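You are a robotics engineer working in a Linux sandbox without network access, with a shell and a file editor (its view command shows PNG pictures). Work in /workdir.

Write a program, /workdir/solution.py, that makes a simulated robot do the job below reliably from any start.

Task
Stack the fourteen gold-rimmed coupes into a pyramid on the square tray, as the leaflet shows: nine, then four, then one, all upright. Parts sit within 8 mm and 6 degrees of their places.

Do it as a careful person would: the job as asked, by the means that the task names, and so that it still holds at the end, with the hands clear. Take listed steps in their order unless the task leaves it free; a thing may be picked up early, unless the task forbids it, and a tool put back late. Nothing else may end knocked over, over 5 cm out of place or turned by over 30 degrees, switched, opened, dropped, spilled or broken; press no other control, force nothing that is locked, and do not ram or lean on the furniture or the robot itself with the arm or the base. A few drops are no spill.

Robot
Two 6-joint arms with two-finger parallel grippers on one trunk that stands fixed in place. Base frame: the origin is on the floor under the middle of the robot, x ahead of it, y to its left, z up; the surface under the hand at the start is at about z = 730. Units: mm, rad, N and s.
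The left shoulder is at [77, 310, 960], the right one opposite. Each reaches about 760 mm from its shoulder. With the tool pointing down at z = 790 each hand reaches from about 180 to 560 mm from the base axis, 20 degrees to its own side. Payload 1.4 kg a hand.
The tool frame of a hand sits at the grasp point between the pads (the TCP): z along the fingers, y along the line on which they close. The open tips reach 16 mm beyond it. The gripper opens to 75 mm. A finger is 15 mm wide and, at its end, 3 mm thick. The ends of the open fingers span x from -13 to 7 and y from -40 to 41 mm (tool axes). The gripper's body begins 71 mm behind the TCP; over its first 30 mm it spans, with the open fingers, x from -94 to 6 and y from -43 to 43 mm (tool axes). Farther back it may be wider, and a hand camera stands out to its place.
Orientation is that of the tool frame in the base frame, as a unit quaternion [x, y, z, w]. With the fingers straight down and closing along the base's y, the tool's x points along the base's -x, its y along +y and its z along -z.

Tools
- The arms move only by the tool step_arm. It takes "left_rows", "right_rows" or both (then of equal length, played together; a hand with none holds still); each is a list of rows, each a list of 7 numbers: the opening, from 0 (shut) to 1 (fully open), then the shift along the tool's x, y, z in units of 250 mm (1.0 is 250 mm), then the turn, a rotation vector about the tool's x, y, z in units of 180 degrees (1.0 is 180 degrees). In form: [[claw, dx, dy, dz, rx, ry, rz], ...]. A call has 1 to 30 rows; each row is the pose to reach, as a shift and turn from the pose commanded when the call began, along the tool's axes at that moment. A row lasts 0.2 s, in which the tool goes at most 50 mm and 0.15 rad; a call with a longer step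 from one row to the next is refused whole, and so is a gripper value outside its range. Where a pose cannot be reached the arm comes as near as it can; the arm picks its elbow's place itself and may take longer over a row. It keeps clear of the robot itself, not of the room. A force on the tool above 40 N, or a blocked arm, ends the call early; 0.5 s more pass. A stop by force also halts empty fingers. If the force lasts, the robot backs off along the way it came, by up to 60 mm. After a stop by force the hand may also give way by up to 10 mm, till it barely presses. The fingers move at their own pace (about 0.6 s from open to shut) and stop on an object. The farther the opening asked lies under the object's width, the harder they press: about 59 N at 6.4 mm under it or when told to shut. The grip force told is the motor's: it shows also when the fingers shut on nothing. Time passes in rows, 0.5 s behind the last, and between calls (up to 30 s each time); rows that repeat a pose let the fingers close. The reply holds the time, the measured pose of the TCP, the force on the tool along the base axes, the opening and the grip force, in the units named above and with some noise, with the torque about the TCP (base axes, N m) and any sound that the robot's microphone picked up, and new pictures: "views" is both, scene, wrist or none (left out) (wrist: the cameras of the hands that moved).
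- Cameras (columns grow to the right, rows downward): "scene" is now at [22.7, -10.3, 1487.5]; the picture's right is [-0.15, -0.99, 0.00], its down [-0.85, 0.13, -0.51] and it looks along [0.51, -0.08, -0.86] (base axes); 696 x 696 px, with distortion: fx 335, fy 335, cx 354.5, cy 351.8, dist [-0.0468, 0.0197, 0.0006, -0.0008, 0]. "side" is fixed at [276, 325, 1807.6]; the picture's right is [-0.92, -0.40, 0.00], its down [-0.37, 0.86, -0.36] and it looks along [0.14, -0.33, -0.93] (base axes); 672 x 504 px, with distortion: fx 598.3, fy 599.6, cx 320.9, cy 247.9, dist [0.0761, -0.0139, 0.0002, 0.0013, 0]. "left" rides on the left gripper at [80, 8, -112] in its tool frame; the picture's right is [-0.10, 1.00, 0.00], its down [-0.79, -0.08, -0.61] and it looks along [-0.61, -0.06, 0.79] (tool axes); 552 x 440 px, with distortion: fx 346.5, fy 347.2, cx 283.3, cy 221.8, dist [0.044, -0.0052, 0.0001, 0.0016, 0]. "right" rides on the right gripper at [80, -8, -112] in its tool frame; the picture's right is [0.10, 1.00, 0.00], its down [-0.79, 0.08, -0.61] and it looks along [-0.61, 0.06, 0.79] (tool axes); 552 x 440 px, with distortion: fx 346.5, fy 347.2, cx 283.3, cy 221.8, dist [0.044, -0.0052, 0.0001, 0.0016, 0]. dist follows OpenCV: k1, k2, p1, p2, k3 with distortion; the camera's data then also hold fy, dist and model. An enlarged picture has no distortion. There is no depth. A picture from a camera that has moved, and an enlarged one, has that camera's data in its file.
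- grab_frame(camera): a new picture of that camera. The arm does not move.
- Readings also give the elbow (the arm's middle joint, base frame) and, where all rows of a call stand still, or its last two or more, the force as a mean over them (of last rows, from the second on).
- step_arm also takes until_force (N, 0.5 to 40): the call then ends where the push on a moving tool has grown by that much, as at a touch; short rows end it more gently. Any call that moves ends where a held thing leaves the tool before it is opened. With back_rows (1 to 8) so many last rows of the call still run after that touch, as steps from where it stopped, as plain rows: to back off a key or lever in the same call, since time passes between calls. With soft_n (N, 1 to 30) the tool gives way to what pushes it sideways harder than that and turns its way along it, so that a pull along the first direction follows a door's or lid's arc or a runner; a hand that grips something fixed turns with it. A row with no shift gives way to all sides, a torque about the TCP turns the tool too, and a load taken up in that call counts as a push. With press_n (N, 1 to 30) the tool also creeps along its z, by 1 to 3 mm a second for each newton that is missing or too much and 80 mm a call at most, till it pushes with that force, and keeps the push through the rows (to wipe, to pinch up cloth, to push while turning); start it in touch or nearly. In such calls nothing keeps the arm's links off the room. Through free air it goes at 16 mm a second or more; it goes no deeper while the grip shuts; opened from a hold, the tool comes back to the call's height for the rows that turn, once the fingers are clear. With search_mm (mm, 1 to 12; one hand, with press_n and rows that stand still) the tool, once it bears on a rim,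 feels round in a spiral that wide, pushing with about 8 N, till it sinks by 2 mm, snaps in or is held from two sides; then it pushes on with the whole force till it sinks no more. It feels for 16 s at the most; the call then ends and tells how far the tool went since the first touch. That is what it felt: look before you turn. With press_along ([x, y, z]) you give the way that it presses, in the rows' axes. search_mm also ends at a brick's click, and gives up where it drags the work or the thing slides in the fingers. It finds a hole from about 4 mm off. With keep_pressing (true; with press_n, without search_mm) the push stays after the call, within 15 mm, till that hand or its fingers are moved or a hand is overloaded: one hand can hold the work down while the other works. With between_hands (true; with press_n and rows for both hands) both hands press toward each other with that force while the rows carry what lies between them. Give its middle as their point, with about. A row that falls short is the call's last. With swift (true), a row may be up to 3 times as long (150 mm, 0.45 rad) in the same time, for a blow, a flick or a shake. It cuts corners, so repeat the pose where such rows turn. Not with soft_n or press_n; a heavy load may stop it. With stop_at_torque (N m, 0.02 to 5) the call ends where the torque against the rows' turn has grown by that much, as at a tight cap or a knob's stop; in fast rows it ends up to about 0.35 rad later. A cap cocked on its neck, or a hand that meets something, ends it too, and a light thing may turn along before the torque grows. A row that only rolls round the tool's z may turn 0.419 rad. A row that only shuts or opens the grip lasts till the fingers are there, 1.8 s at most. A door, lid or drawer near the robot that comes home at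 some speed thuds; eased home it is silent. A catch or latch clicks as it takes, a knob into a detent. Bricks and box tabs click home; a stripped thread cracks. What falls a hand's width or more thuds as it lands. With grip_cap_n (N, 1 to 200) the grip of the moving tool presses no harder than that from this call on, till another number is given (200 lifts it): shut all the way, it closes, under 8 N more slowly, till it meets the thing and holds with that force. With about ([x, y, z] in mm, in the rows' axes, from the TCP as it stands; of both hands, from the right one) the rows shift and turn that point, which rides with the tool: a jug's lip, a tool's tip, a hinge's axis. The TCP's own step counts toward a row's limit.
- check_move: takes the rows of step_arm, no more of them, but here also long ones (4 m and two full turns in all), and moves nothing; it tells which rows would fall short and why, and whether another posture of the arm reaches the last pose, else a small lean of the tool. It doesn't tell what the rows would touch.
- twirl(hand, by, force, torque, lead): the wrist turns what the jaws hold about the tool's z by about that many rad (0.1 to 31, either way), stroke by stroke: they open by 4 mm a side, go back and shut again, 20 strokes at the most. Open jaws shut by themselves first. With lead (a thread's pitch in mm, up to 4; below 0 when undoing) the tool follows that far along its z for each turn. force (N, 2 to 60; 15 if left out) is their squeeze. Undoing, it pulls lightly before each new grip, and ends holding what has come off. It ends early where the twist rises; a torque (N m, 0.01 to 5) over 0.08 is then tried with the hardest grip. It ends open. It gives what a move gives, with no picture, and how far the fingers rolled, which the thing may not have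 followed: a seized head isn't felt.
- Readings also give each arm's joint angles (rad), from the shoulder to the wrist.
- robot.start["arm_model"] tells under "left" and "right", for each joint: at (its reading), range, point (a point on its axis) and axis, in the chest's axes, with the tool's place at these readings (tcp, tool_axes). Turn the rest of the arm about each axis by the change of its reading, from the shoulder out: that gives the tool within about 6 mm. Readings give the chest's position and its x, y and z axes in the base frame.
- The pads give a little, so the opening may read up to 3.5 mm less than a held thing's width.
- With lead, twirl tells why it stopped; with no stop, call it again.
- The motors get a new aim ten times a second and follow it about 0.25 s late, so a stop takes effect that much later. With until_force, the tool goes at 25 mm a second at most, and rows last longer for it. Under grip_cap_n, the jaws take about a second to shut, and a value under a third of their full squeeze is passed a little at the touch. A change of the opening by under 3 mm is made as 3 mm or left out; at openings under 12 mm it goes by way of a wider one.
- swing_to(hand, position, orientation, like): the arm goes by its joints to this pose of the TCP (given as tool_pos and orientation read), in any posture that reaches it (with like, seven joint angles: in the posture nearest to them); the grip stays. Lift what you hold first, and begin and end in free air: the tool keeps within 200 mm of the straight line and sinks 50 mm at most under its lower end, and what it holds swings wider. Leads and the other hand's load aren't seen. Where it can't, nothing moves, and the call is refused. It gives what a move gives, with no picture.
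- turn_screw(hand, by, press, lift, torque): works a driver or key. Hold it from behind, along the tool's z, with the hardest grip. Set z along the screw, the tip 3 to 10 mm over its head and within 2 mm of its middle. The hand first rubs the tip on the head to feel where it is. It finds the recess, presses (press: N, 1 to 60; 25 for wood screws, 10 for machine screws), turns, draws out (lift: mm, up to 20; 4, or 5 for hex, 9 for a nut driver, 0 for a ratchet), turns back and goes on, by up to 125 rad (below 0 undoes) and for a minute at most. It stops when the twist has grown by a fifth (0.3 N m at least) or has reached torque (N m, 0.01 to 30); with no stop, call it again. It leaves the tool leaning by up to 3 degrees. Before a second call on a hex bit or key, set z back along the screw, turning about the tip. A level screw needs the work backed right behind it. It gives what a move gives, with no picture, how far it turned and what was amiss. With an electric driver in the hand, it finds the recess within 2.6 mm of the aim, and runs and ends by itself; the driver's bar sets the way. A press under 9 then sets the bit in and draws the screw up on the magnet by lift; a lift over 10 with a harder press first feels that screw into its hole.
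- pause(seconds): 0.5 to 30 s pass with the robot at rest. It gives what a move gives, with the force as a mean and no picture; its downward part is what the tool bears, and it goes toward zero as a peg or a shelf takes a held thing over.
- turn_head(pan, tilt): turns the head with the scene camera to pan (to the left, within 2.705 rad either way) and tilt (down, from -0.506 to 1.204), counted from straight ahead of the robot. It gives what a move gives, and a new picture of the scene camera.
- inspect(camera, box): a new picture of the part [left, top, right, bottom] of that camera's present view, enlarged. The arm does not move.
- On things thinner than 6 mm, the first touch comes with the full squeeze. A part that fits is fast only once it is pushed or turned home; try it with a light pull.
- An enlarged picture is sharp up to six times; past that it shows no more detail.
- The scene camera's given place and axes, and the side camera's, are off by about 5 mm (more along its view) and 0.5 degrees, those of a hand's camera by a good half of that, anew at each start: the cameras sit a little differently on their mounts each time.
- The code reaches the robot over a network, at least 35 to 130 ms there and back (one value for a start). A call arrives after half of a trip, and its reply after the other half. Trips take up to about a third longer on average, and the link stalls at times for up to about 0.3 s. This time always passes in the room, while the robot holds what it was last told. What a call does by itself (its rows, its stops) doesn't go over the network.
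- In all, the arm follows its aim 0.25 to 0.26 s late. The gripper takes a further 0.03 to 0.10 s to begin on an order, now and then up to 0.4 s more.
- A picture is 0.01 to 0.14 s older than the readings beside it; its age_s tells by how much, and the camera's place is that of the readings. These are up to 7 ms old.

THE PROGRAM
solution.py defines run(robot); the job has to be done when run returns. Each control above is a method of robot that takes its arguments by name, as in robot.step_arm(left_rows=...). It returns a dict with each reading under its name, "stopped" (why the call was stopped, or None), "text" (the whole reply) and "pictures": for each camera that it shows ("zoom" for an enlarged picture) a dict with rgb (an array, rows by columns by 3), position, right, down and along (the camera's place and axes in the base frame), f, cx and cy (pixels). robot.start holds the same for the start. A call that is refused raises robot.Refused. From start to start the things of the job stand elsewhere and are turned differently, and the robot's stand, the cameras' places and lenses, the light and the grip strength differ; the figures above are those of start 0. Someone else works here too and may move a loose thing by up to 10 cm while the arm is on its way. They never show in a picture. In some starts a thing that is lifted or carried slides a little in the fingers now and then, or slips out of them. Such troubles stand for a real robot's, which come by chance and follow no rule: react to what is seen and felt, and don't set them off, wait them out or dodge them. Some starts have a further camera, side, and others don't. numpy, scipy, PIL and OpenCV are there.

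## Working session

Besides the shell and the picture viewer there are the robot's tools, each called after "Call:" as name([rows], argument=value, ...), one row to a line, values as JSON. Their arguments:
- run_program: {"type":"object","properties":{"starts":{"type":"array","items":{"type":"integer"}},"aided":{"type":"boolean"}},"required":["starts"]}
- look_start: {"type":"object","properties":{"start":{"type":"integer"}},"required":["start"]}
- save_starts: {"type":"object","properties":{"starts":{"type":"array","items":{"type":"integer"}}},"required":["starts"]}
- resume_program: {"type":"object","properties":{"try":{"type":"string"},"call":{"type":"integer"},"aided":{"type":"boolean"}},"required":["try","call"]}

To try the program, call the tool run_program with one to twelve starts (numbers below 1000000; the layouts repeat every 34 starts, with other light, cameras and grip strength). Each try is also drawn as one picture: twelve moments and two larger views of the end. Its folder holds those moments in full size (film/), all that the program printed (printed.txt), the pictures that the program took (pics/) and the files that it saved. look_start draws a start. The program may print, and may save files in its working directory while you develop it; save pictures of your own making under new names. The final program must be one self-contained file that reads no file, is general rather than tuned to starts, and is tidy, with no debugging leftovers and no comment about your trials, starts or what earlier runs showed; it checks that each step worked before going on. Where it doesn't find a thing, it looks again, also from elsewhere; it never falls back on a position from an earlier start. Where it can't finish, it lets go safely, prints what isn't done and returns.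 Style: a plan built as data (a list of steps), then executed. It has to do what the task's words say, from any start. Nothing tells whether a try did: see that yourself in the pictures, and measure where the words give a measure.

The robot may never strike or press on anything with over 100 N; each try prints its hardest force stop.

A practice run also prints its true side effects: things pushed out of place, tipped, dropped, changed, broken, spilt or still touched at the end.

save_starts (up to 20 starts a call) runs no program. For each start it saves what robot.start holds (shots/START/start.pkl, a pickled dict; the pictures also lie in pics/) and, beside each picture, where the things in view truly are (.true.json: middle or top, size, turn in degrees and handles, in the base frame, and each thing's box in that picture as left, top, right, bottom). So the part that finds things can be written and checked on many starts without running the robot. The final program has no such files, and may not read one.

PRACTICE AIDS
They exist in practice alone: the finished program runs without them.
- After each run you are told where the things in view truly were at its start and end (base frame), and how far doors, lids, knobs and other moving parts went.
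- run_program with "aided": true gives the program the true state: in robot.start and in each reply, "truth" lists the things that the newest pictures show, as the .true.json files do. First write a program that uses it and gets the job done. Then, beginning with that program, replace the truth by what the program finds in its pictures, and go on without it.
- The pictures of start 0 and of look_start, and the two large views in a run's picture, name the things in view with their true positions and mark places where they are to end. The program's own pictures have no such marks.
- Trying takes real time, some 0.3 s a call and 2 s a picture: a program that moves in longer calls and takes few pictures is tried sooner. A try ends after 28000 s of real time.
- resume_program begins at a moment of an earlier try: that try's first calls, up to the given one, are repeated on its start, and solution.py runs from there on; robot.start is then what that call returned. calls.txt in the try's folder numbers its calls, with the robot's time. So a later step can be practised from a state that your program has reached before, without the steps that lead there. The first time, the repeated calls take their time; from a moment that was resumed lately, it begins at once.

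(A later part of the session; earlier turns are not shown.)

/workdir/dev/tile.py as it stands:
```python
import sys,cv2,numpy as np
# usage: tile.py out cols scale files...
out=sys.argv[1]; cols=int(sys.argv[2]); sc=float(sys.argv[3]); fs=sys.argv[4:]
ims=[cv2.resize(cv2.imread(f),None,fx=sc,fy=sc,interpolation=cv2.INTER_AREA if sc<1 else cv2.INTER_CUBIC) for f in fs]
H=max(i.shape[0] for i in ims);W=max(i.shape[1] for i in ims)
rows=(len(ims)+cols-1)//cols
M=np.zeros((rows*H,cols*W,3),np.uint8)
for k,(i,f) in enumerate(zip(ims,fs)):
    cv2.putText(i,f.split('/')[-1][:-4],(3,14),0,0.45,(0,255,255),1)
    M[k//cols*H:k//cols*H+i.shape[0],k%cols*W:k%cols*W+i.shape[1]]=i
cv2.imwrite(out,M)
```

```bash
cd /workdir && sed -n 420,900p dev/src.py
```

```text
        for coupe in self.coupes_in(self.zoom(low - 40, high + 40, (z,)), z, low, high):
            self.add(coupe, 0)

    def survey(self):
        """Look anew at the tray, at what stands on it and at the loose coupes; whether all were found."""
        view = self.view_tray()
        if view is None:
            raise Trouble("the tray is not in sight")
        low, high = self.tray[:2, 3] - 115, self.tray[:2, 3] + 115
        before = np.array([coupe.rim[:2] for coupe in self.loose]).reshape(-1, 2)
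        self.loose, self.placed = [], {}
        for layer in range(3):
            for coupe in self.coupes_in(view, self.rim_level(layer), low, high):
                self.add(coupe, layer)
        for side in (1, -1):
            group = before[side * (before[:, 1] - self.tray[1, 3]) > 0]
            if len(group):
                self.scan(group.min(axis=0) - 20, group.max(axis=0) + 20)
        tile = (self.HIGH - self.LOW) / (2, 3)
        for index in itertools.product(range(2), range(3)):
            if len(self.rims()) < len(PLACES):
                self.scan(self.LOW + tile * index, self.LOW + tile * index + tile)
        note('survey', 'loose', len(self.loose), 'placed', [(*(c.rim - self.spot(p, RING_PITCH))[:2].round(1).tolist(), round(float(np.degrees(c.tilt)), 1)) for p in PLACES if (c := self.placed.get(p))])
        return len(self.rims()) >= len(PLACES)

    def settled(self, place):
        coupe = self.placed.get(place)
        return (coupe is not None and norm(coupe.rim - self.spot(place, RING_PITCH)) < 6.5
                and coupe.tilt < np.radians(4.5))

    def rims(self):
        return [coupe.rim for coupe in [*self.loose, *self.placed.values()]]

    def others(self, rim, apart=30):
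        return [other for other in self.rims() if norm(other - rim) > apart]

    def unsettled(self):
        return self.loose + [coupe for place, coupe in self.placed.items() if not self.settled(place)]

    def covered(self, rim):
        return any(other[2] > rim[2] + 30 and norm((other - rim)[:2]) < 60 for other in self.rims())

    def forget(self, rim):
        self.loose = [coupe for coupe in self.loose if norm(coupe.rim - rim) > 30]
        self.placed = {place: coupe for place, coupe in self.placed.items() if norm(coupe.rim - rim) > 30}

    def marks(self):
        """All rims, and the rings on which nothing stands."""
        rings = [circle(RING, np.array([place.back, place.left, 0]) * RING_PITCH)
                 for place in PLACES if place.layer == 0 and place not in self.placed]
        return np.concatenate([apply(self.tray, ring) for ring in rings] + [RIM_POINTS + rim for rim in self.rims()])


# ---------------------------------------------------------------- an arm and its camera

class Arm:
    """One arm. Its true pose is its reading plus an error that its camera keeps measuring."""

    # Spread of the error's parts: joint zeros, shoulder place, camera seat, sag, and a local rest.
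    ERROR_SPREAD = np.r_[0.02, 0.02, 0.02, 0.04, 0.04, 0.08, 12, 12, 12, 4, 4, 4, 0.01, 0.01, 0.01,
                         0.01, 0.01, 0.01, 0.9, 0.9, 0.9, 0.005, 0.005, 0.005]

    def __init__(self, robot, side):
        self.robot, self.side = robot, side
        start = robot.start
        model = start["arm_model"][side]
        chest = pose(start["chest position"], np.array(start["chest axes"]).T)
        self.moving = [k for k, (low, high) in enumerate(model["range"]) if high > low]
        self.zero, self.limits, points, axes = (np.array(model[name], float)[self.moving]
                                                for name in ("at", "range", "point", "axis"))
        self.points = apply(chest, points)
        self.axes = axes @ chest[:3, :3].T / norm(axes, axis=1, keepdims=True)
        self.home = chest @ pose(model["tcp"], Rotation.from_matrix(np.array(model["tool_axes"]).T).as_matrix())
        self.shoulder = self.points[0]
        self.outward = np.sign(self.shoulder[1])
        self.error = np.zeros(len(self.ERROR_SPREAD))
        self.error_cov = np.diag(self.ERROR_SPREAD ** 2)
        self.read(start)
        self.command = self.last_look = self.reading
        self.opening = 1.0
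        self.camera = inv(self.reading) @ View(start["pictures"][side]).pose
        self.fingers = np.eye(4)
        self.held = None
        self.picture = None

    def read(self, reply):
        axes = Rotation.from_quat(reply[self.side + "_orientation"]).as_matrix()
        self.reading = pose(reply[self.side + "_tool_pos"], axes)
        self.angles = np.array(reply[self.side + "_joint angles"])[self.moving]
        self.width = reply[self.side + "_grip_width"]

    def forward(self, angles):
        """The tool's pose at these joint angles, and how each joint moves it."""
        frame, points, axes = np.eye(4), [], []
        for point, axis, angle in zip(self.points, self.axes, angles - self.zero):
            points.append(apply(frame, point))
            axes.append(frame[:3, :3] @ axis)
            spin = turn(axis * angle)
            frame = frame @ pose(point - spin @ point, spin)
        tool = frame @ self.home
        return tool, np.hstack([np.cross(axes, tool[:3, 3] - points), axes]).T

    def solve(self, tool, margin=0.0):
        """Joint angles for a tool pose, kept off their limits, and whether they reach it."""
        angles = self.zero
        scale = np.array([1, 1, 1, 200, 200, 200])
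        for _ in range(40):
            reached, effect = self.forward(angles)
            miss, effect = offset(tool, reached) * scale, effect * scale[:, None]
            if norm(miss) < 0.3:
                return angles, np.linalg.svd(effect)[1][-1] > 300 * margin
            step = np.linalg.solve(effect.T @ effect + 50 * np.eye(len(angles)), effect.T @ miss)
            angles = np.clip(angles + step / max(1, np.abs(step).max() / 0.5),
                             self.limits[:, 0] + margin, self.limits[:, 1] - margin)
        return angles, False

    def error_terms(self, angles):
        tool, effect = self.forward(angles)
        sag = (effect * effect[2] / 300)[:, 1:4]
        return np.hstack([effect, np.eye(6, 3), np.kron(np.eye(2), tool[:3, :3]), sag, np.eye(6)])

    def tool(self):
        return nudged(self.reading, self.error_terms(self.angles) @ self.error)

    def hand(self):
        """Where the fingers truly are."""
        return self.tool() @ self.fingers

    def reading_for(self, hand):
        """What the tool reads when the fingers truly are at this pose."""
        tool = hand @ inv(self.fingers)
        return nudged(tool, -self.error_terms(self.solve(tool)[0]) @ self.error)

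    def reaches(self, hand):
        room = norm((apply(hand, HAND_POINTS) - self.shoulder)[:, :2], axis=1).min()
        return room > 75 and self.solve(self.reading_for(hand), margin=0.06)[1]

    def rows(self, commands):
        steps = [offset(inv(self.command) @ command, np.eye(4)) for command in commands]
        return {self.side + "_rows": [[self.opening, *(step[:3] / 250).tolist(), *(step[3:] / np.pi).tolist()]
                                      for step in steps]}

    def can_travel(self, hands):
        return "fall short" not in self.robot.check_move(**self.rows(map(self.reading_for, hands)))["text"]

    def play(self, commands, look=False, **options):
        """Send poses as rows; with look, take a picture at the end."""
        for first in range(0, len(commands), 30):
            part = commands[first:first + 30]
            if look and first + 30 >= len(commands):
                options["views"] = "wrist"
            reply = self.robot.step_arm(**self.rows(part), **options)
            self.read(reply)
            lag = offset(part[-1], self.reading)
            astray = reply["stopped"] or "out of reach" in reply["text"] or norm(lag[:3]) > 25
            self.command = self.reading if astray else part[-1]
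            if astray:
                raise Trouble(f"the {self.side} arm stopped: {reply['stopped'] or 'it fell short'}")
        if look:
            self.picture = reply["pictures"][self.side]

    def outlook(self):
        """The last picture without the hand itself and what it holds."""
        view, seat = View(self.picture), inv(self.camera) @ self.fingers
        blade = np.vstack([[6, 58, -71], FINGER, [-90, 37.9, -71]]) - [0, (OPEN_WIDTH - self.width) / 2, 0]
        body = np.array([[-94, -60, -71], [-94, 60, -71], [6, 60, -80], [6, -60, -80]])
        for outline in (blade, blade * [1, -1, 1], body):
            view.hide(apply(seat, outline))
        if self.held is not None:
            rim = RIM_POINTS[:, 0]
            view.hide(apply(seat @ self.held, np.vstack([1.1 * rim + 3 * UP, 0.8 * rim - 28 * UP])))
        return view

    def glide(self, commands, pace, look):
        """Go through commanded poses, easing in and out of each, at pace mm a row."""
        rows = []
        for start, end in zip([self.command] + commands, commands):
            change = offset(end, start)
            need = max(norm(change[:3]) / pace, norm(change[3:]) / 0.12)
            for count in itertools.count(1):
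                speeds = np.minimum(np.minimum(np.arange(count), np.arange(count)[::-1]) + 1, 3) / 3
                if speeds.sum() >= need:
                    break
            rows += [nudged(start, change * part) for part in np.cumsum(speeds) / speeds.sum()]
        self.play(rows + rows[-1:] * look, look)

    def travel(self, hands, pace, look=False):
        self.glide([self.reading_for(hand) for hand in hands], pace, look)

    def close_in(self, hand, pace=8.0):
        """Move by what is truly missing to this pose, whatever the joints lag, and look."""
        self.glide([nudged(self.command, offset(hand, self.hand()))], pace, True)

    def grip(self, opening):
        self.opening = opening
        self.play([self.command] * 2, grip_cap_n=GRIP_FORCE)

    def locate(self, marks):
        """Measure the hand's pose on the gold circles in its last picture."""
        moved = offset(self.reading, self.last_look)
        self.last_look = self.reading
        keep = np.ones(len(self.error))
        keep[-6:] = 0.85 * np.exp(-norm(moved[:3]) / 80)
        self.error *= keep
        self.error_cov = self.error_cov * np.outer(keep, keep) + np.diag((1 - keep ** 2) * self.ERROR_SPREAD ** 2)
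        terms, tool = self.error_terms(self.angles), self.tool()
        doubt = terms @ self.error_cov @ terms.T
        spread = 4 * np.sqrt(np.diag(doubt))
        local = apply(inv(tool @ self.camera), marks[:, 0])
        marks = marks[(local[:, 2] > 0.55 * norm(local, axis=1)) & (np.abs(norm(local, axis=1) - 260) < 200)]
        if len(marks) < 25:
            return False

        def model(x):
            return apply(inv(nudged(tool, x) @ self.camera), marks)

        view = self.outlook()
        fits = [view.fit(model, spread, reach=7)]
        if fits[0].share < (0.7 if spread[3:].max() > 0.05 else 0.5):
            fits += [view.fit(model, spread, 8, offset(camera @ inv(self.camera), tool))
                     for camera in view.likely_poses(tool @ self.camera, marks, 6)]
        fit = max(fits, key=lambda fit: fit.hits * np.all(np.abs(fit.x) < 1.5 * spread))
        note('   locate', len(fits), fit.hits, round(fit.share, 2), fit.x[:3], np.degrees(fit.x[3:]), view=view, local=model(fit.x))
        if fit.hits < 25 or fit.share < 0.4 or np.any(np.abs(fit.x) > 1.5 * spread):
            note('NOLOCATE', fit.hits, fit.share)
            return False
        gain = self.error_cov @ terms.T @ inv(doubt + fit.cov)
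        self.error += gain @ fit.x
        self.error_cov -= gain @ terms @ self.error_cov
        return True

    def find_fingers(self, views):
        """Find where the open fingers lie before the camera, from pictures with varied backgrounds."""
        mean = np.mean([np.log(view.rgb.mean(axis=2) + 10) for view in views], axis=0)
        slope = slopes(cv2.GaussianBlur(mean, (0, 0), 1.2))
        slope /= cv2.GaussianBlur(cv2.dilate(norm(slope, axis=2), np.ones((7, 7))), (0, 0), 2)[..., None] + 0.03
        seat = inv(self.camera)
        outward = normals(views[0].pixels(apply(seat, FINGER_EDGES)))
        shift = np.zeros(3)
        for steps in (np.arange(-14, 14.1, 1.0), np.arange(-1.5, 1.6, 0.25)):
            trials = shift + lattice(steps, steps, steps).reshape(-1, 3)
            spots = views[0].pixels(apply(seat, FINGER_EDGES[:, 0] + trials[:, None]))
            score = np.einsum("knj,nj->k", sample(slope, spots), outward) / len(outward)
            shift = trials[score.argmax()]
        note('fingers', self.side, shift, score.max())
        if score.max() < 0.55:
            raise Trouble(f"the {self.side} camera does not show its fingers clearly")
        self.fingers = pose(shift)

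    def sight_rim(self, expected):
        """The pose, in the fingers' frame, of a rim that the last picture shows near this one."""
        view, seat = View(self.picture), inv(self.camera) @ self.fingers

        def fitted(guess):
            fit = view.fit(lambda x: apply(seat @ guess @ nudged(np.eye(4), x), RIM_POINTS),
                           [6, 6, 6, 0.15, 0.15, 1e-4], reach=7)
            return fit.hits / len(RIM_POINTS), guess @ nudged(np.eye(4), fit.x)

        fits = [fitted(expected)]
        if fits[0][0] < 0.7:
            pivots = [expected @ pose((0, 0, 0), turn([0, pitch, 0])) for pitch in np.arange(-0.6, 0.61, 0.1)]
            slides = lattice(np.arange(-20, 21, 2), (-2, 0, 2), np.arange(-26, 15, 2)).reshape(-1, 3) @ expected[:3, :3].T
            near = view.near_gold(17)
            trials = []
            for pivot in pivots:
                score = sample(near, view.pixels(apply(seat, apply(pivot, RIM_POINTS[::2, 0]) + slides[:, None]))).sum(axis=1)
                trials += [(score[k], shifted(pivot, slides[k])) for k in np.argsort(-score)[:3]]
            fits += [fitted(guess) for _, guess in sorted(trials, key=lambda trial: -trial[0])[:15]]
        share, rim = max(fits, key=lambda fit: fit[0] - 0.2 * norm(offset(fit[1], expected)[3:]))
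        note('   rim', len(fits), round(share, 2), offset(rim, expected)[:3], np.degrees(offset(rim, expected)[3:]), view=view, local=apply(seat @ rim, RIM_POINTS))
        return rim if share > 0.5 else None

    def holds_bowl(self):
        return abs(self.width - (2 * BOWL_RADIUS - 2)) < 5

    def tucked(self, heading):
        """The hand drawn in toward the shoulder, above everything on the table."""
        return grip_pose(self.shoulder + 230 * toward(heading) + 85 * UP, heading, 0.35)

    def tucked_before(self, hand):
        return self.tucked(bearing(hand[:3, 3] - self.shoulder))

    def park(self, spread=0.8):
        """Draw the hand in and swing it out of the head camera's sight."""
        rest = self.tucked(spread * self.outward)
        if norm(offset(rest, self.hand())[:3]) > 20:
            self.travel([self.tucked_before(self.hand()), rest], 42)


# ---------------------------------------------------------------- choosing a coupe and its way

class Planner:
    """Finds the transfers by which one arm could bring a coupe to one place."""

    def __init__(self, table, arm, place):
        self.table, self.arm, self.place = table, arm, place
        self.spot = table.spot(place)

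    def front_of(self, point):
        """The point, drawn toward the shoulder until it is well before the leaflet behind the tray."""
        beyond = point[0] - (self.table.tray[0, 3] + 60)
        ray = (point - self.arm.shoulder) * [1, 1, 0]
        return point - ray * beyond / ray[0] if beyond > 25 else point

    def route(self, start, end, rims, room):
        """The shortest level way for a coupe that keeps room from all others, or None."""
        centres = np.array([rim[:2] for rim in rims]).reshape(-1, 2)
        ring = np.array([toward(a)[:2] for a in np.arange(12) * np.pi / 6]) * (room + 4)
        nodes = np.vstack([start[:2], end[:2], self.front_of(start)[:2], (centres[:, None] + ring).reshape(-1, 2)])
        legs = nodes[None] - nodes[:, None]
        length = norm(legs, axis=-1) + 1e-6
        free = np.ones(length.shape, bool)
        for centre in centres:
            part = np.clip(np.einsum("ijk,ik->ij", legs, centre - nodes) / length ** 2, 0, 1)
            least = min(room, norm(centre - start[:2]) - 1, norm(centre - end[:2]) - 1)
            free &= norm(nodes[:, None] + part[..., None] * legs - centre, axis=-1) > least
        behind = nodes[:, 0] > self.table.tray[0, 3] + 85
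        ray = (start - self.arm.shoulder)[:2]
        along_arm = np.abs(legs @ ray) > 0.9 * length * norm(ray)
        free &= along_arm | ~(behind[:, None] | behind[None])
        off_table = nodes[:, 0] < min(start[0], end[0], self.table.tray[0, 3] - 110) - 10
        free &= ~(off_table[:, None] | off_table[None])
        cost, previous = dijkstra((length + 40) * free, indices=0, return_predecessors=True)
        if not np.isfinite(cost[1]):
            return None
        way = [1]
        while way[-1] != 0:
            way.append(previous[way[-1]])
        return nodes[way[::-1]]

    def gate(self, rim, rims):
        """A free spot beside the tray at which a coupe for an upper layer is lifted."""
        for left, back in itertools.product((160, 220), (0, -50, 50, -100)):
            gate = apply(self.table.tray, np.array([110 * self.place.back + back, self.arm.outward * left, 0]))
            if norm((gate - rim)[:2]) < 50:
                break
            if all(norm((gate - other)[:2]) > 75 for other in rims):
                return gate
        return self.front_of(rim)

    def way(self, rim, heading, rims):
        """The rim's way from above where it stands to above its place, and the cost of that way."""
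        low = max(rim[2] + 15, self.table.rim_level(None) + CARRY)
        if self.place.layer == 0:
            last = gate = np.r_[(self.spot - 6 * toward(heading))[:2], low]
        else:
            last, gate = self.spot + 28 * UP, self.gate(rim, rims)
        if norm((rim - self.spot)[:2]) < 30:
            return [np.r_[rim[:2], last[2]], last], 0
        level = [other for other in rims if other[2] > last[2] - COUPE_HEIGHT]
        above = self.route(gate, last, level, 70) if self.place.layer else [gate[:2]]
        for room, penalty in ((76, 0), (66, 150)):
            below = self.route(rim, gate, rims, room)
            if below is not None and above is not None:
                way = [np.r_[point, low] for point in below] + [np.r_[point, last[2]] for point in above]
                break
        else:
            high, penalty = max(other[2] for other in rims) + COUPE_HEIGHT + 25, 1000
            way = [np.r_[rim[:2], low], *(np.r_[point[:2], high] for point in (rim, self.front_of(rim), last)), last]
        way = way[:1] + [b for a, b in zip(way, way[1:]) if norm(b - a) > 1]
        return way, penalty + norm(np.diff(way, axis=0), axis=1).sum()

    def heading(self, rim, lean, rims):
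        """The reachable heading at which the hand has most room round a bowl, and that room."""
        straight = bearing(rim - self.arm.shoulder)
        options = []
        for swing in np.radians(np.arange(-60, 61, 3)):
            room = clearance(grip_pose(rim, straight + swing, lean), rims)
            options.append((min(room, 14) - 8 * abs(swing), straight + swing, room))
        if self.arm.solve(self.arm.reading_for(grip_pose(rim + HOVER * UP, straight, lean)))[1]:
            for _, heading, room in sorted(options, reverse=True)[:20]:
                if room > 0 and all(self.arm.reaches(grip_pose(rim + rise * UP, heading, lean)) for rise in (HOVER, -5)):
                    return heading, room
        return None, 0

    def options(self, candidates):
        """Transfers of the coupes with these rims, each with its cost."""
        for rank, lean in enumerate(LEANS):
            if self.place.back == 1 and lean < LEANS[0]:
                continue
            last, end_room = self.heading(self.spot, lean, self.table.others(self.spot, 2 * BOWL_RADIUS))
            for rim in candidates if last is not None else ():
                rims = self.table.others(rim)
                first, room = self.heading(rim, lean, rims)
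                if first is None:
                    continue
                points, cost = self.way(rim, last, rims)
                run = np.r_[0, np.cumsum(norm(np.diff(points, axis=0), axis=1))] + 1e-6
                way = [upright(point, first + (last - first) * part) for point, part in zip(points, run / run[-1])]
                cost += (40 * rank + 40 * max(0, 10 - room) + 100 * max(0, 4 - end_room)
                         + 5 * min(norm((rim - self.arm.shoulder)[:2]), 310))
                hold = inv(grip_pose(np.zeros(3), 0, lean))
                yield cost, Transfer(self.arm, hold, upright(rim, first), way, upright(self.spot, last))

    def feasible(self, transfer):
        """Whether the hand keeps off the other coupes and the robot all the way there and back."""
        arm = self.arm
        coupes = [raised(transfer.start, HOVER), transfer.start, *transfer.way, transfer.end, raised(transfer.end, HOVER)]
        hands = [coupe @ inv(transfer.hold) for coupe in coupes]
        path = [arm.tucked_before(hands[0]), *hands, arm.tucked_before(hands[-1])]
        rims = self.table.others(transfer.start[:3, 3])
        strayed = [shifted(hand, -6 * (UP + toward(bearing(hand[:3, 3] - arm.shoulder)))) for hand in path]
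        return (all(clearance(hand, rims) > 0 for hand in between(path, 20)) and all(map(arm.reaches, hands))
                and arm.can_travel(strayed))

    def best(self, candidates):
        options = sorted(self.options(candidates), key=lambda option: option[0])
        return next((transfer for _, transfer in options if self.feasible(transfer)), None)


# ---------------------------------------------------------------- the job

class Job:
    # Head pan and tilt, and how far the arms are swung aside.
    VIEWPOINTS = [(-0.1, 1.0, 0.8), (0.25, 1.1, 1.2), (-0.45, 0.9, 1.2), (-0.1, 1.0, 1.2)]

    def __init__(self, robot):
        self.table = Table(robot)
        self.arms = {side: Arm(robot, side) for side in ("left", "right")}
        self.mapped = False
        self.calibrated = set()

    # -- choosing

    def side_of(self, rim):
        return "left" if apply(inv(self.table.tray), rim)[1] > 0 else "right"

    def side_for(self, place):
        """The side whose coupes should fill a place, so that each arm keeps enough for its own side."""
        if place.left:
            return "left" if place.left > 0 else "right"
        table = self.table
        unfilled = [other for other in PLACES if not table.settled(other)]
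        spare = (sum(self.side_of(coupe.rim) == "left" for coupe in table.loose)
                 - sum(other.left > 0 for other in unfilled))
        middle = sorted((other for other in unfilled if other.left == 0), key=lambda other: (other.layer, other.back),
                        reverse=bool(table.tray[1, 3] > 0))
        return "left" if middle.index(place) < spare else "right"

    def choose(self, place):
        """A transfer that fills a place; a coupe that stands in the way there is taken for it."""
        table, spot = self.table, self.table.spot(place)
        in_the_way = [coupe.rim for coupe in table.unsettled()
                      if norm((coupe.rim - spot)[:2]) < 2 * BOWL_RADIUS + 2 and coupe.rim[2] > spot[2] - 50]
        candidates = [rim for rim in in_the_way or [coupe.rim for coupe in table.unsettled()] if not table.covered(rim)]
        arms = sorted(self.arms.values(), key=lambda arm: arm.side != self.side_for(place))
        for own, arm in itertools.product((True, False), arms):
            transfer = Planner(table, arm, place).best([rim for rim in candidates if (self.side_of(rim) == arm.side) == own])
            if transfer is not None:
                note('CHOSE', place.name, arm.side, transfer.start[:3, 3], np.degrees([np.pi - tilt_of(transfer.hold), bearing(transfer.start[:, 0]), bearing(transfer.end[:, 0])]), clearance(transfer.start @ inv(transfer.hold), table.others(transfer.start[:3, 3])), clearance(transfer.end @ inv(transfer.hold), table.others(transfer.start[:3, 3])), [w[:3, 3].round().tolist() for w in transfer.way])
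                return transfer
        raise Trouble("no coupe can be brought there")

    # -- handling one coupe

    def pick(self, transfer):
        """Close in on a bowl under the hand camera's eye and grip it."""
        arm, coupe, table = transfer.arm, transfer.start, self.table

        def above(rise):
            return raised(coupe, rise) @ inv(transfer.hold)

        arm.travel([arm.tucked_before(above(HOVER)), above(HOVER)], 42, look=True)
        for rise, next_rise, slack in ((HOVER, 32, np.inf), (32, 0, 2.5), (0, None, 1.8)):
            for attempt in range(5):
                if not arm.locate(table.marks()):
                    raise Trouble("things are not where they were")
                seen = arm.sight_rim(inv(arm.hand()) @ coupe)
                if seen is None or norm(offset(arm.hand() @ seen, transfer.start)[:3]) > 8:
                    raise Trouble("the coupe is not where it was")
                coupe = pose((arm.hand() @ seen)[:3, 3], coupe[:3, :3])
                miss = offset(above(rise), arm.hand())
                note('  pick', rise, coupe[:3, :3].T @ miss[:3], np.degrees(miss[3:]), offset(coupe, transfer.start)[:3])
                if attempt == 4 or (norm(miss[:2]) < slack and abs(miss[2]) < 1.5 * slack):
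                    break
                arm.close_in(above(rise))
            if next_rise is not None:
                arm.close_in(above(next_rise))
        arm.grip(0.0)
        note('  width', arm.width)
        if not arm.holds_bowl():
```

```bash
cd /workdir && sed -n 900,1070p dev/src.py; cat dev/build.sh; cat dev/sm.sh; cat dev/wrap.py
```

```text
        if not arm.holds_bowl():
            raise Trouble("the fingers did not close on the bowl")
        arm.held = seen
        table.forget(coupe[:3, 3])

    def watch_held(self, arm):
        """Measure the hand and the coupe in it; the coupe's true pose."""
        if not arm.holds_bowl():
            raise Trouble("the coupe has left the fingers")
        seen = arm.sight_rim(arm.held)
        if seen is not None:
            if norm(offset(seen, arm.held)[:3]) > 3: note('SLID', arm.held[:3, 3], seen[:3, 3], np.degrees(offset(seen, arm.held)[3:]))
            arm.held = seen
        else: note('NORIM')
        arm.locate(self.table.marks())
        return arm.hand() @ arm.held

    def carry(self, arm, coupe, pace):
        arm.travel([coupe @ inv(arm.held)], pace, look=True)
        seen = self.watch_held(arm)
        note('  carry', offset(seen, coupe)[:3], np.degrees(tilt_of(seen)), 'held', arm.held[:3, 3], arm.width)

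    def check_hold(self, transfer, here):
        """A coupe that has slid is not lifted high, nor taken where the hand no longer fits."""
        arm = transfer.arm
        slide, hand = offset(arm.held, transfer.hold), transfer.end @ inv(arm.held)
        if norm(slide[:3]) > 6 or norm(slide[3:]) > 0.15:
            if (here[2, 3] < transfer.end[2, 3] or clearance(hand, self.table.rims()) < 0
                    or not arm.reaches(raised(hand, 30))):
                raise Trouble("the coupe slid in the fingers")

    def set_down(self, arm, end):
        """Line the coupe up just above its spot, then lower it until it stands."""
        def move(rise):
            arm.close_in(raised(end, rise) @ inv(arm.held), pace=5)
            miss = offset(self.watch_held(arm), end)
            note('  lower', rise, end[:3, :3].T @ miss[:3], np.degrees(end[:3, :3].T @ miss[3:]), 'held', arm.held[:3, 3], 'lag', offset(arm.reading, arm.command)[:3])
            return miss

        def line_up(rise, slack):
            for _ in range(5):
                miss = move(rise)
                if norm(miss[:2]) < slack and abs(miss[2] - rise) < 2 * slack:
                    return

        line_up(16, 2.2)
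        for _ in range(3):
            line_up(4.5, 1.2)
            miss = move(-1)
            if miss[2] > 2:
                miss = move(0)
            if norm(miss[:2]) < 2.6 and miss[2] < 3:
                return
        if norm(miss[:3]) > 7:
            raise Trouble("the coupe does not come to stand")

    @staticmethod
    def let_go(arm):
        """Open the fingers and draw them up, clear of the bowls."""
        if arm.opening < 1:
            arm.grip(1.0 if arm.width > 15 else 0.25)
        arm.held = None
        back = toward(bearing(arm.hand()[:3, 0]))
        arm.glide([shifted(arm.command, HOVER * UP + 5 * back)], 12, False)
        arm.opening = 1.0

    def deliver(self, transfer):
        """Carry the held coupe to its place; if that fails, put it back where it stood."""
        arm, passed = transfer.arm, []
        try:
            for coupe in transfer.way:
                self.carry(arm, coupe, 26 if passed else 14)
                passed.append(coupe)
                self.check_hold(transfer, coupe)
            self.set_down(arm, transfer.end)
        except Trouble as trouble:
            note('TROUBLE deliver', trouble, arm.width)
            if arm.holds_bowl():
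                for coupe in reversed(passed):
                    self.carry(arm, coupe, 20)
                self.set_down(arm, transfer.start)
            raise

    # -- steps and their checks

    def map_table(self, _):
        """Survey the table, from further viewpoints if something is missing."""
        for pan, tilt, spread in self.VIEWPOINTS:
            for arm in self.arms.values():
                arm.park(spread)
            self.table.face(pan, tilt)
            try:
                complete = self.table.survey()
            except Trouble:
                continue
            self.mapped = True
            if complete:
                return
        if not self.mapped:
            raise Trouble("the tray is not in sight")

    def is_mapped(self, _):
        return self.mapped

    def calibrate(self, side):
        """Show a hand's camera the tray from a few poses, to learn the arm's error and its fingers."""
        arm, table = self.arms[side], self.table
        centre = table.tray[:3, 3]
        straight = bearing(centre - arm.shoulder)
        span = norm((centre - arm.shoulder)[:2])
        top = max([table.rim_level(0)] + [rim[2] for rim in table.rims()])
        views, located = [], 0
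        arm.travel([arm.tucked(straight)], 42)
        for swing, reach, rise, lean in ((0, max(span - 190, 250), 115, 0.25), (0, span - 110, 85, 0.5), (0, span - 40, 85, 0.7),
                                         (0.3, 330, 75, 0.55), (0.6, 330, 75, 0.45), (0.5, 260, 75, 0.3)):
            heading = straight + arm.outward * swing
            point = np.r_[(arm.shoulder + reach * toward(heading))[:2], top + rise]
            arm.travel([grip_pose(point, heading - arm.outward * swing / 3, lean)], 42, look=True)
            located += arm.locate(table.marks())
            views.append(View(arm.picture))
        self.mapped = False
        if located < 3:
            raise Trouble(f"the {side} camera did not find the gold circles")
        arm.find_fingers(views)
        self.calibrated.add(side)

    def is_calibrated(self, side):
        return side in self.calibrated

    def fill(self, place):
        self.mapped = False
        transfer = self.choose(place)
        try:
            self.pick(transfer)
            self.deliver(transfer)
        finally:
            self.let_go(transfer.arm)

    def is_filled(self, place):
        return self.table.settled(place)


PLAN = [
    Step("find the tray and the coupes", Job.map_table, Job.is_mapped, None, 80),
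    *(Step(f"calibrate the {side} hand", Job.calibrate, Job.is_calibrated, side, 3) for side in ("left", "right")),
    *(Step(f"set a coupe: {place.name}", Job.fill, Job.is_filled, place, 6) for place in PLACES),
]


def run(robot):
    """Always work on the first step whose check fails, until none does."""
    job, tries = Job(robot), Counter()
    while undone := [step for step in PLAN if not step.check(job, step.subject)]:
        step = undone[0]
        if tries[step] == step.tries:
            print("Not done:", "; ".join(step.name for step in undone))
            return
        tries[step] += 1
        try:
            step.action(job, step.subject)
        except (Trouble, robot.Refused) as trouble:
            note('TROUBLE', step.name, trouble)
            print(f"{step.name}: {trouble}")
    print("The pyramid stands.")
cd /workdir; cat dev/src.py dev/wrap.py > solution.py; python3 -c "import ast;ast.parse(open('solution.py').read())"
for d in "$@"; do echo "== $d  pick $(grep -c ' pick ' $d/log.txt) lower $(grep -c ' lower ' $d/log.txt) wide $(grep -c 'locate [2-9]' $d/log.txt) rimwide $(grep -c ' rim 16' $d/log.txt) checks $(grep -c 'check_move' $d/calls.txt) $(grep fingers $d/log.txt | grep -v TROUBLE | sed 's/.*fingers//' | tr '\n' ' ')"; grep "SLID\|NOLOCATE\|NORIM\|TROUBLE\|REFUSED\|TEXT step" $d/log.txt | cut -c1-220 | head -${N:-8}; done


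# ======== development recorder
import pickle as _pk, time as _tm, traceback as _tb
np.set_printoptions(precision=2, suppress=True, linewidth=250)
_LOG = None; _N = [0, 0.0]
def note(*a, **k):
    print(f'[{_N[0]} {_N[1]:.0f}s]', *[round(float(x), 2) if isinstance(x, (float, np.floating)) else x for x in a], file=_LOG, flush=True)
class _Rec:
    def __init__(s, robot):
        s._r = robot; s.start = robot.start; s.Refused = robot.Refused; s.calls = [('start', {}, s._strip(robot.start))]
    def _strip(s, r):
        r = dict(r); r['pictures'] = {c: {k: v for k, v in p.items() if k != 'rgb'} for c, p in (r.get('pictures') or {}).items()}
        return r
    def __getattr__(s, name):
        def f(**k):
            try: r = getattr(s._r, name)(**k)
            except s.Refused as e:
                note('REFUSED', name, e); s.calls.append((name, k, str(e))); raise
            s.calls.append((name, k, s._strip(r))); _N[0] += 1; _N[1] = r.get('clock', _N[1])
            odd = [l for l in r['text'].split('\n') if not l.startswith(('clock', 'left_', 'right_', 'chest', 'head', 'left joints', 'right joints')) and 'times; it has' not in l and l.strip()]
            if odd: note('TEXT', name, odd)
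            return r
        return f
_run = run
def run(robot):
    global _LOG
    _LOG = open('log.txt', 'w'); rec = _Rec(robot); t = _tm.time()
    try:
        _run(rec)
    finally:
        _pk.dump(rec.calls, open('calls.pkl', 'wb')); print('real', round(_tm.time() - t), 'cpu', round(_tm.process_time()))
```

```bash
cd /workdir && cat dev/plan_sim.py; cat dev/rec.py; cat dev/rel.py; cat dev/show.py; ls runs; ls runs/008_start0
```

```text
import sys,pickle,time; sys.path.insert(0,'dev')
import src; from src import *; from lay import layout
np.set_printoptions(precision=0,suppress=True,linewidth=220)
def proxy(self,hands):
    for h in between(hands,20):
        r=norm((h[:3,3]-self.shoulder)[:2]); w=apply(h,np.array([-44,0,-185.])); L=np.degrees(np.pi-tilt_of(h))
        if h[2,3]<840 and r<np.interp(L,[10,25,35,44],[140,225,295,310]): return False
        if h[2,3]<990 and norm((apply(h,HAND_POINTS)-self.shoulder)[:,:2],axis=1).min()<63: return False
    return True
Arm.can_travel=proxy
for s in map(int,sys.argv[1:]):
    class R: start=pickle.load(open(f'shots/{s}/start.pkl','rb'))
    tray,P,th=layout(s); job=Job(R); T=job.table
    T.tray=upright([*tray['centre'][:2],735],np.radians((tray['yaw']+45)%90-45)); T.loose=[Coupe(np.r_[p[:2],T.rim_level(None)],0) for p in P]
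    out=[];t=time.time()
    for pl in PLACES:
        try: tr=job.choose(pl)
        except Trouble as e: out.append('FAIL '+pl.name); break
        rim=tr.start[:3,3]; T.forget(rim); L=round(180-np.degrees(tilt_of(tr.hold)))
        hi=max(w[2,3] for w in tr.way)>tr.end[2,3]+50
        out.append(f"{tr.arm.side[0].upper()}{norm((rim-tr.arm.shoulder)[:2]):.0f}/{L}/{min(clearance(tr.start@inv(tr.hold),T.rims()),14):.0f}/{min(clearance(tr.end@inv(tr.hold),T.rims()),14):.0f}"+('HIGH' if hi else '')+('X' if job.side_of(rim)!=tr.arm.side else ''))
        T.placed[pl]=Coupe(T.spot(pl),0)
    print(s,' '.join(out),round(time.time()-t),flush=True)
import pickle,glob,numpy as np,cv2,os
def load(run):
    calls=pickle.load(open(run+'/calls.pkl','rb'))
    files=sorted(glob.glob(run+'/pics/*.png'),key=lambda f:(int(os.path.basename(f).split('_')[0]),f))
    by={}
    for f in files: by.setdefault(os.path.basename(f)[:-4].split('_')[1],[]).append(f)
    for name,k,r in calls:
        if isinstance(r,dict):
            for c,p in r['pictures'].items():
                p['file']=by[c].pop(0) if by.get(c) else None
    return calls
def pic(call,cam=None):
    P=call[2]['pictures']; p=dict(P[cam] if cam else next(iter(P.values())))
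    p['rgb']=cv2.imread(p['file'])[...,::-1].copy(); return p
def full(call):
    r=dict(call[2]); r['pictures']={c:pic(call,c) for c in r['pictures']}; return r
import sys,re,numpy as np
sys.path.insert(0,'dev'); from src import PLACES,PLACE_PITCH
np.set_printoptions(precision=1,suppress=True,linewidth=200)
num=lambda t:np.array([float(x) for x in re.findall(r'-?\d+\.?\d*',t)])
A=[]
for d in sys.argv[1:]:
    last=None; out=[]
    for l in open(d+'/log.txt'):
        l=l.split('] ',1)[1]
        if l.startswith('CHOSE'):
            k=[i for i,p in enumerate(PLACES) if l.startswith('CHOSE '+p.name)][0]; h=np.radians(num(l.split('[')[2])[2]); last=None; n=0
        if ' lower ' in l: last=num(l.split('[')[1])[:3]; n+=1
        if l.startswith('survey') and last is not None:
            P=eval(l.split('placed')[1])
            if len(P)==k+1:
                e=np.array(P[k][:2])-(PLACE_PITCH-66)*np.array([PLACES[k].back,PLACES[k].left]); R=np.array([[np.cos(h),np.sin(h)],[-np.sin(h),np.cos(h)]])
                out.append(f'{k}:{last} {R@e-last[:2]} n{n}'); A.append(np.r_[last,R@e-last[:2]])
            last=None
    print(d,' | '.join(out).replace('  ',' '))
A=np.array(A);print(A.mean(0),A.std(0))
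import sys,subprocess; sys.path.insert(0,'dev'); from rec import *
# show.py scale cols run:call ...
fs=[];cache={}
for a in sys.argv[3:]:
    run,n=a.split(':'); calls=cache.setdefault(run,load('runs/'+run))
    fs+=[p['file'] for p in calls[int(n)][2]['pictures'].values()]
subprocess.run(['python3','dev/tile.py','dev/o.png',sys.argv[2],sys.argv[1]]+fs)
003_start0
004_start0
005_start0
005_start2
005_start5
005_start7
006_start0
007_start0
008_start0
008_start1
008_start18
008_start19
008_start2
008_start3
009_start18
010_start19
010_start2
calls.pkl
calls.txt
film
film.png
log.txt
pics
printed.txt
solution.py
```

View /workdir/start0/pics/000_scene.png

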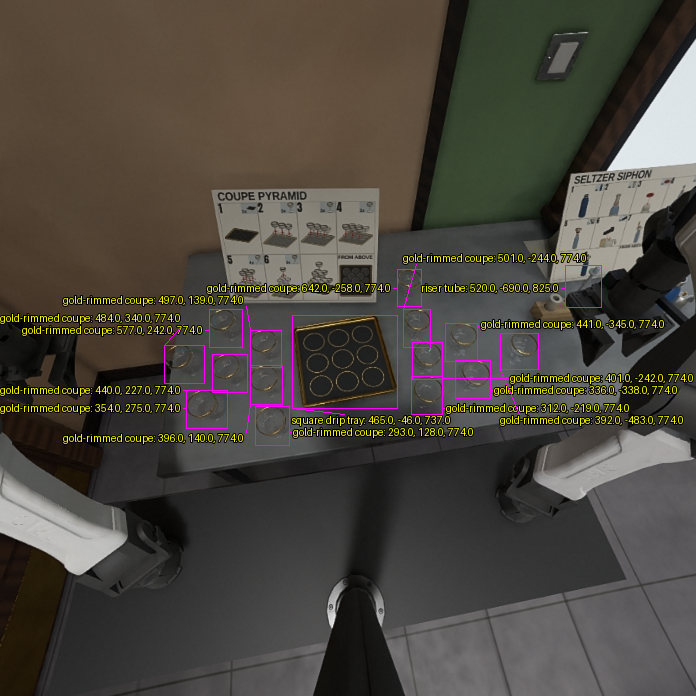

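```bash
cd /workdir && for s in 0 3; do grep -n "survey\|view_tray\|CHOSE\|TROUBLE" runs/008_start$s/log.txt | cut -c1-330 | sed -n '28,46p'; echo; done; cat runs/008_start0/printed.txt | head -20
```

```text
252:[152 276s] survey loose 8 placed [(1.3, -0.2, 0.1), (2.1, 1.9, 0.1), (2.4, -0.9, 0.1), (-1.8, 0.0, 0.2), (-0.0, 1.3, 0.1), (-0.7, -1.5, 0.6)]
254:[153 276s] CHOSE front row, middle left [341.34 276.24 812.13] [ 25.    -4.89 -22.8 ] 36.7 14.33 [[341.0, 276.0, 848.0], [381.0, -45.0, 848.0]]
286:[168 311s] view_tray 0.58 [-0.1  0. ]
287:[170 311s] survey loose 7 placed [(1.3, -0.2, 0.2), (2.1, 1.9, 0.1), (2.4, -0.9, 0.1), (-1.7, 0.0, 0.2), (-0.0, 1.3, 0.1), (-0.7, -1.5, 0.5), (-1.3, 0.4, 0.3)]
289:[171 311s] CHOSE front row, left left [427.18 228.2  812.13] [ 30.   -11.11 -40.92] 39.66 3.45 [[427.0, 228.0, 848.0], [382.0, 63.0, 848.0], [379.0, 24.0, 848.0]]
321:[186 345s] view_tray 0.49 [ 0.07 -0.04]
322:[188 345s] survey loose 6 placed [(1.3, -0.2, 0.1), (2.1, 1.9, 0.1), (2.4, -0.8, 0.1), (-1.7, 0.1, 0.2), (-0.0, 1.3, 0.2), (-0.7, -1.5, 0.7), (-1.3, 0.4, 0.3), (-3.2, 2.3, 0.1)]
324:[189 345s] CHOSE front row, right right [ 327.03 -336.58  812.13] [30.   -7.85 47.29] 55.88 4.09 [[327.0, -337.0, 848.0], [386.0, -119.0, 848.0]]
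365:[207 381s] view_tray 0.42 [0.02 0.03]
366:[209 381s] survey loose 5 placed [(1.3, -0.2, 0.1), (2.1, 1.9, 0.0), (2.3, -0.9, 0.1), (-1.7, 0.1, 0.3), (0.0, 1.3, 0.1), (-0.7, -1.5, 0.8), (-1.3, 0.4, 0.2), (-3.2, 2.3, 0.2), (-3.1, -3.3, 0.3)]
368:[210 381s] CHOSE second layer, back left left [563.77 244.9  812.13] [ 25.    -6.27 -35.98] 38.94 57.56 [[564.0, 245.0, 848.0], [514.0, 250.0, 848.0], [502.0, 118.0, 848.0], [502.0, 118.0, 933.0], [486.0, -9.0, 933.0]]
407:[227 419s] view_tray 0.41 [-0.05 -0.02]
408:[229 419s] survey loose 4 placed [(1.9, -0.5, 2.9), (2.6, 2.2, 3.0), (2.4, -0.9, 0.1), (-1.7, 0.1, 0.3), (0.1, 1.3, 0.4), (-0.7, -1.5, 0.7), (-1.3, 0.4, 0.4), (-3.2, 2.4, 0.2), (-3.1, -3.3, 0.3), (-0.3, 1.8, 0.3)]
410:[230 419s] CHOSE second layer, back right right [ 432.13 -342.83  812.13] [25.   -6.61 66.48] 53.76 15.6 [[432.0, -343.0, 848.0], [516.0, -202.0, 848.0], [516.0, -202.0, 933.0], [489.0, -76.0, 933.0]]
429:[236 434s] TROUBLE deliver the coupe slid in the fingers 58.8
454:[244 448s] TROUBLE set a coupe: second layer, back right the coupe slid in the fingers
455:[246 451s] view_tray 0.41 [0.01 0.02]
456:[248 451s] survey loose 4 placed [(1.9, -0.4, 2.7), (2.6, 2.2, 3.0), (2.4, -0.9, 0.1), (-1.7, 0.1, 0.3), (0.1, 1.3, 0.4), (-0.7, -1.5, 0.8), (-1.3, 0.4, 0.2), (-3.2, 2.4, 0.1), (-3.1, -3.3, 0.3), (-0.3, 1.8, 0.1)]
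458:[249 451s] CHOSE second layer, back right right [ 433.72 -341.17  812.13] [25.   -6.33 66.48] 55.22 15.61 [[434.0, -341.0, 848.0], [516.0, -202.0, 848.0], [516.0, -202.0, 933.0], [489.0, -76.0, 933.0]]

302:[171 303s] CHOSE front row, left left [549.7  123.92 821.73] [ 30.   -19.78 -56.99] 30.41 3.43 [[550.0, 124.0, 858.0], [495.0, 143.0, 858.0], [379.0, 39.0, 858.0], [378.0, 16.0, 858.0]]
343:[189 341s] view_tray 0.53 [ 0.02 -0.04]
344:[191 341s] survey loose 6 placed [(1.9, -0.6, 0.1), (0.4, 1.1, 0.1), (1.3, -1.6, 0.1), (0.4, 0.8, 0.3), (0.6, 2.2, 0.2), (-1.1, -1.3, 0.2), (-2.2, 1.8, 0.0), (-2.8, 4.1, 0.1)]
346:[192 341s] CHOSE front row, right right [ 402.96 -350.84  821.73] [30.   -8.43 33.95] 18.73 4.18 [[403.0, -351.0, 858.0], [353.0, -174.0, 858.0], [352.0, -125.0, 858.0]]
381:[208 376s] view_tray 0.44 [ 0.07 -0.06]
382:[210 376s] survey loose 5 placed [(1.9, -0.7, 0.0), (0.3, 1.0, 0.2), (1.3, -1.6, 0.0), (0.4, 0.8, 0.3), (0.6, 2.2, 0.2), (-1.2, -1.2, 0.2), (-2.2, 1.8, 0.1), (-2.8, 4.1, 0.1), (-2.6, -1.6, 0.5)]
384:[211 376s] CHOSE second layer, back left left [540.95 245.92 821.73] [ 25.    -6.41 -39.42] 38.77 57.56 [[541.0, 246.0, 858.0], [496.0, 251.0, 858.0], [519.0, 79.0, 858.0], [519.0, 79.0, 943.0], [475.0, -41.0, 943.0]]
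421:[227 413s] view_tray 0.43 [-0.02 -0.01]
422:[229 413s] survey loose 5 placed [(2.4, -0.9, 3.0), (1.0, 1.4, 3.5), (1.3, -1.6, 0.1), (0.5, 0.8, 0.5), (0.7, 2.1, 0.3), (-1.2, -1.2, 0.2), (-2.2, 1.8, 0.0), (-2.8, 4.1, 0.1), (-2.6, -1.6, 0.4), (0.5, 0.1, 0.2)]
424:[230 413s] CHOSE second layer, back right right [ 535.81 -258.89  821.73] [25.    4.94 52.57] 30.15 14.11 [[536.0, -259.0, 858.0], [460.0, -235.0, 858.0], [460.0, -235.0, 943.0], [463.0, -107.0, 943.0]]
456:[245 447s] view_tray 0.4 [-0.09  0.11]
457:[249 447s] survey loose 3 placed [(8.4, -1.6, 1.2), (1.1, 1.3, 3.6), (1.8, -2.0, 3.1), (0.6, 0.8, 0.3), (0.7, 2.1, 0.3), (-1.1, -1.2, 0.4), (-2.2, 1.8, 0.0), (-2.8, 4.1, 0.1), (-2.5, -1.6, 0.5), (0.5, 0.1, 0.2), (2.5, 0.0, 0.2)]
458:[249 447s] TROUBLE set a coupe: back row, middle no coupe can be brought there
459:[250 447s] view_tray 0.41 [ 0.04 -0.02]
460:[254 447s] survey loose 3 placed [(8.3, -1.6, 1.3), (1.1, 1.3, 3.6), (1.8, -2.0, 3.1), (0.6, 0.8, 0.3), (0.7, 2.1, 0.3), (-1.1, -1.2, 0.4), (-2.2, 1.8, 0.1), (-2.8, 4.1, 0.2), (-2.5, -1.6, 0.4), (0.5, 0.1, 0.2), (2.5, 0.0, 0.2)]
461:[254 447s] TROUBLE set a coupe: back row, middle no coupe can be brought there
462:[255 447s] view_tray 0.41 [0. 0.]
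463:[259 447s] survey loose 3 placed [(8.4, -1.6, 1.4), (1.0, 1.4, 3.4), (1.8, -2.0, 3.1), (0.6, 0.8, 0.3), (0.7, 2.1, 0.3), (-1.1, -1.2, 0.4), (-2.2, 1.8, 0.0), (-2.8, 4.1, 0.2), (-2.5, -1.6, 0.4), (0.5, 0.1, 0.2), (2.5, 0.0, 0.2)]
464:[259 447s] TROUBLE set a coupe: back row, middle no coupe can be brought there

set a coupe: back row, middle: the coupe is not where it was
set a coupe: second layer, back right: the coupe slid in the fingers
set a coupe: back row, middle: no coupe can be brought there
set a coupe: back row, middle: no coupe can be brought there
set a coupe: back row, middle: no coupe can be brought there
set a coupe: back row, middle: no coupe can be brought there
Not done: set a coupe: back row, middle; set a coupe: second layer, front right; set a coupe: top
real 479 cpu 46
```

```bash
cd /workdir && cat dev/lay.py; ls dev shots | head -120; cat runs/010_start19/solution.py | tail -60
```

```text
import json,pickle,glob,numpy as np
def layout(s):
    th={}
    for f in glob.glob(f'/workdir/shots/{s}/pics/*.true.json'):
        for t in json.load(open(f))['things']:
            th[(t['name'],tuple(t['centre']))]=t
    th=list(th.values())
    tray=[t for t in th if 'drip tray' in t['name']][0]
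    P=np.array([t['centre'] for t in th if 'coupe' in t['name']])
    return tray,P,th
if __name__=='__main__':
  np.set_printoptions(precision=0,suppress=True,linewidth=200)
  for s in range(34):
    tray,P,th=layout(s)
    c=np.array(tray['centre'][:2]);a=np.radians(tray['yaw']+90);u=np.array([np.cos(a),np.sin(a)]);v=np.array([-u[1],u[0]])
    L=np.array([60,300]);R=np.array([60,-300])
    l=P[P[:,1]>c[1],:2];r=P[P[:,1]<c[1],:2]
    D=np.linalg.norm(P[:,None,:2]-P[None,:,:2],axis=-1)+np.eye(14)*999
    f=lambda S,i,j:int(np.linalg.norm(c+66*(i*u+j*v)-S))
    print(s,'L',np.sort(np.linalg.norm(l-L,axis=1)).astype(int),'R',np.sort(np.linalg.norm(r-R,axis=1)).astype(int),'gap',int(D.min()),'| L:',f(L,1,1),f(L,0,1),f(L,-1,1),'m',f(L,1,0),f(L,0,0),f(L,-1,0),'R:',f(R,1,-1),'m',f(R,1,0),f(R,0,0),'l',f(R,1,1))
  for s in range(34):
    tray,P,th=layout(s)
    for t in th:
        if t['name']=='leaflet': print(s,t['centre'],t['size'],t['yaw'],t['tilt'],t['foot_top_z'],tray['centre'])
dev:
__pycache__
a.png
a.txt
all.pkl
b.png
b.txt
build.sh
chk.py
geo0.py
kin0.py
lay.py
m0.png
m1.png
m2.png
mont.py
o.png
plan_sim.py
plot.py
rec.py
rel.py
show.py
sm.sh
src.py
src_v1.py
summ.py
t1.py
t10.py
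t11.py
t12.py
t13.py
t2.py
t3.py
t4.py
t5.py
t6.py
t7.py
t8.py
t9.py
tile.py
vis.py
wrap.py
xlib.py

shots:
0
1
10
11
12
13
14
15
16
17
18
19
2
20
21
22
23
24
25
26
27
28
29
3
30
31
32
33
4
5
6
7
8
9
        self.mapped = False
        if located < 3:
            raise Trouble(f"the {side} camera did not find the gold circles")
        arm.find_fingers(views)
        self.calibrated.add(side)

    def is_calibrated(self, side):
        return side in self.calibrated

    def fill(self, place):
        self.mapped = False
        transfer = self.choose(place)
        try:
            self.pick(transfer)
            self.deliver(transfer)
        finally:
            self.let_go(transfer.arm)

    def is_filled(self, place):
        return self.table.settled(place)


PLAN = [
    Step("find the tray and the coupes", Job.map_table, Job.is_mapped, None, 80),
    *(Step(f"calibrate the {side} hand", Job.calibrate, Job.is_calibrated, side, 3) for side in ("left", "right")),
    *(Step(f"set a coupe: {place.name}", Job.fill, Job.is_filled, place, 6) for place in PLACES),
]


def run(robot):
    """Always work on the first step whose check fails, until none does."""
    job, tries = Job(robot), Counter()
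    while undone := [step for step in PLAN if not step.check(job, step.subject)]:
        step = undone[0]
        if tries[step] == step.tries:
            print("Not done:", "; ".join(step.name for step in undone))
            return
        tries[step] += 1
        try:
            step.action(job, step.subject)
        except (Trouble, robot.Refused) as trouble:
            note('TROUBLE', step.name, trouble)
            print(f"{step.name}: {trouble}")
    print("The pyramid stands.")

def run(robot):
    import re, pickle
    job = Job(robot); out=[]
    rng=np.random.default_rng(int(robot.start['left_tool_pos'][0]*10))
    for arm in job.arms.values():
        arm.park(0.0)
        for _ in range(230):
            az,z,lean,swing=np.radians(rng.uniform(-40,65))*-arm.outward,rng.choice([790,805,825,850,880,930]),np.radians(rng.uniform(0,40)),np.radians(rng.uniform(-75,75))
            P=[grip_pose(np.r_[(arm.shoulder + r*toward(az))[:2], zz+12], az+swing, lean) for r,zz in ((380,1000),(380,z),(140,z))]
            if not arm.solve(P[0])[1]: continue
            t=robot.check_move(**arm.rows(P))['text']
            m=re.search(r'\(row (\d+): (.*?); short by ([\d.]+)',t)
            out.append((arm.side,az,z,lean,swing,m and (int(m[1]),m[2],float(m[3])),P[2],arm.shoulder))
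        arm.park()
    pickle.dump(out,open('out.pkl','wb'))
```

```bash
cd /workdir && python3 dev/show.py 1.0 2 008_start3:245 008_start0:227; python3 -c "
from PIL import Image; print(Image.open('dev/o.png').size)"
```

```text
(1392, 696)
```

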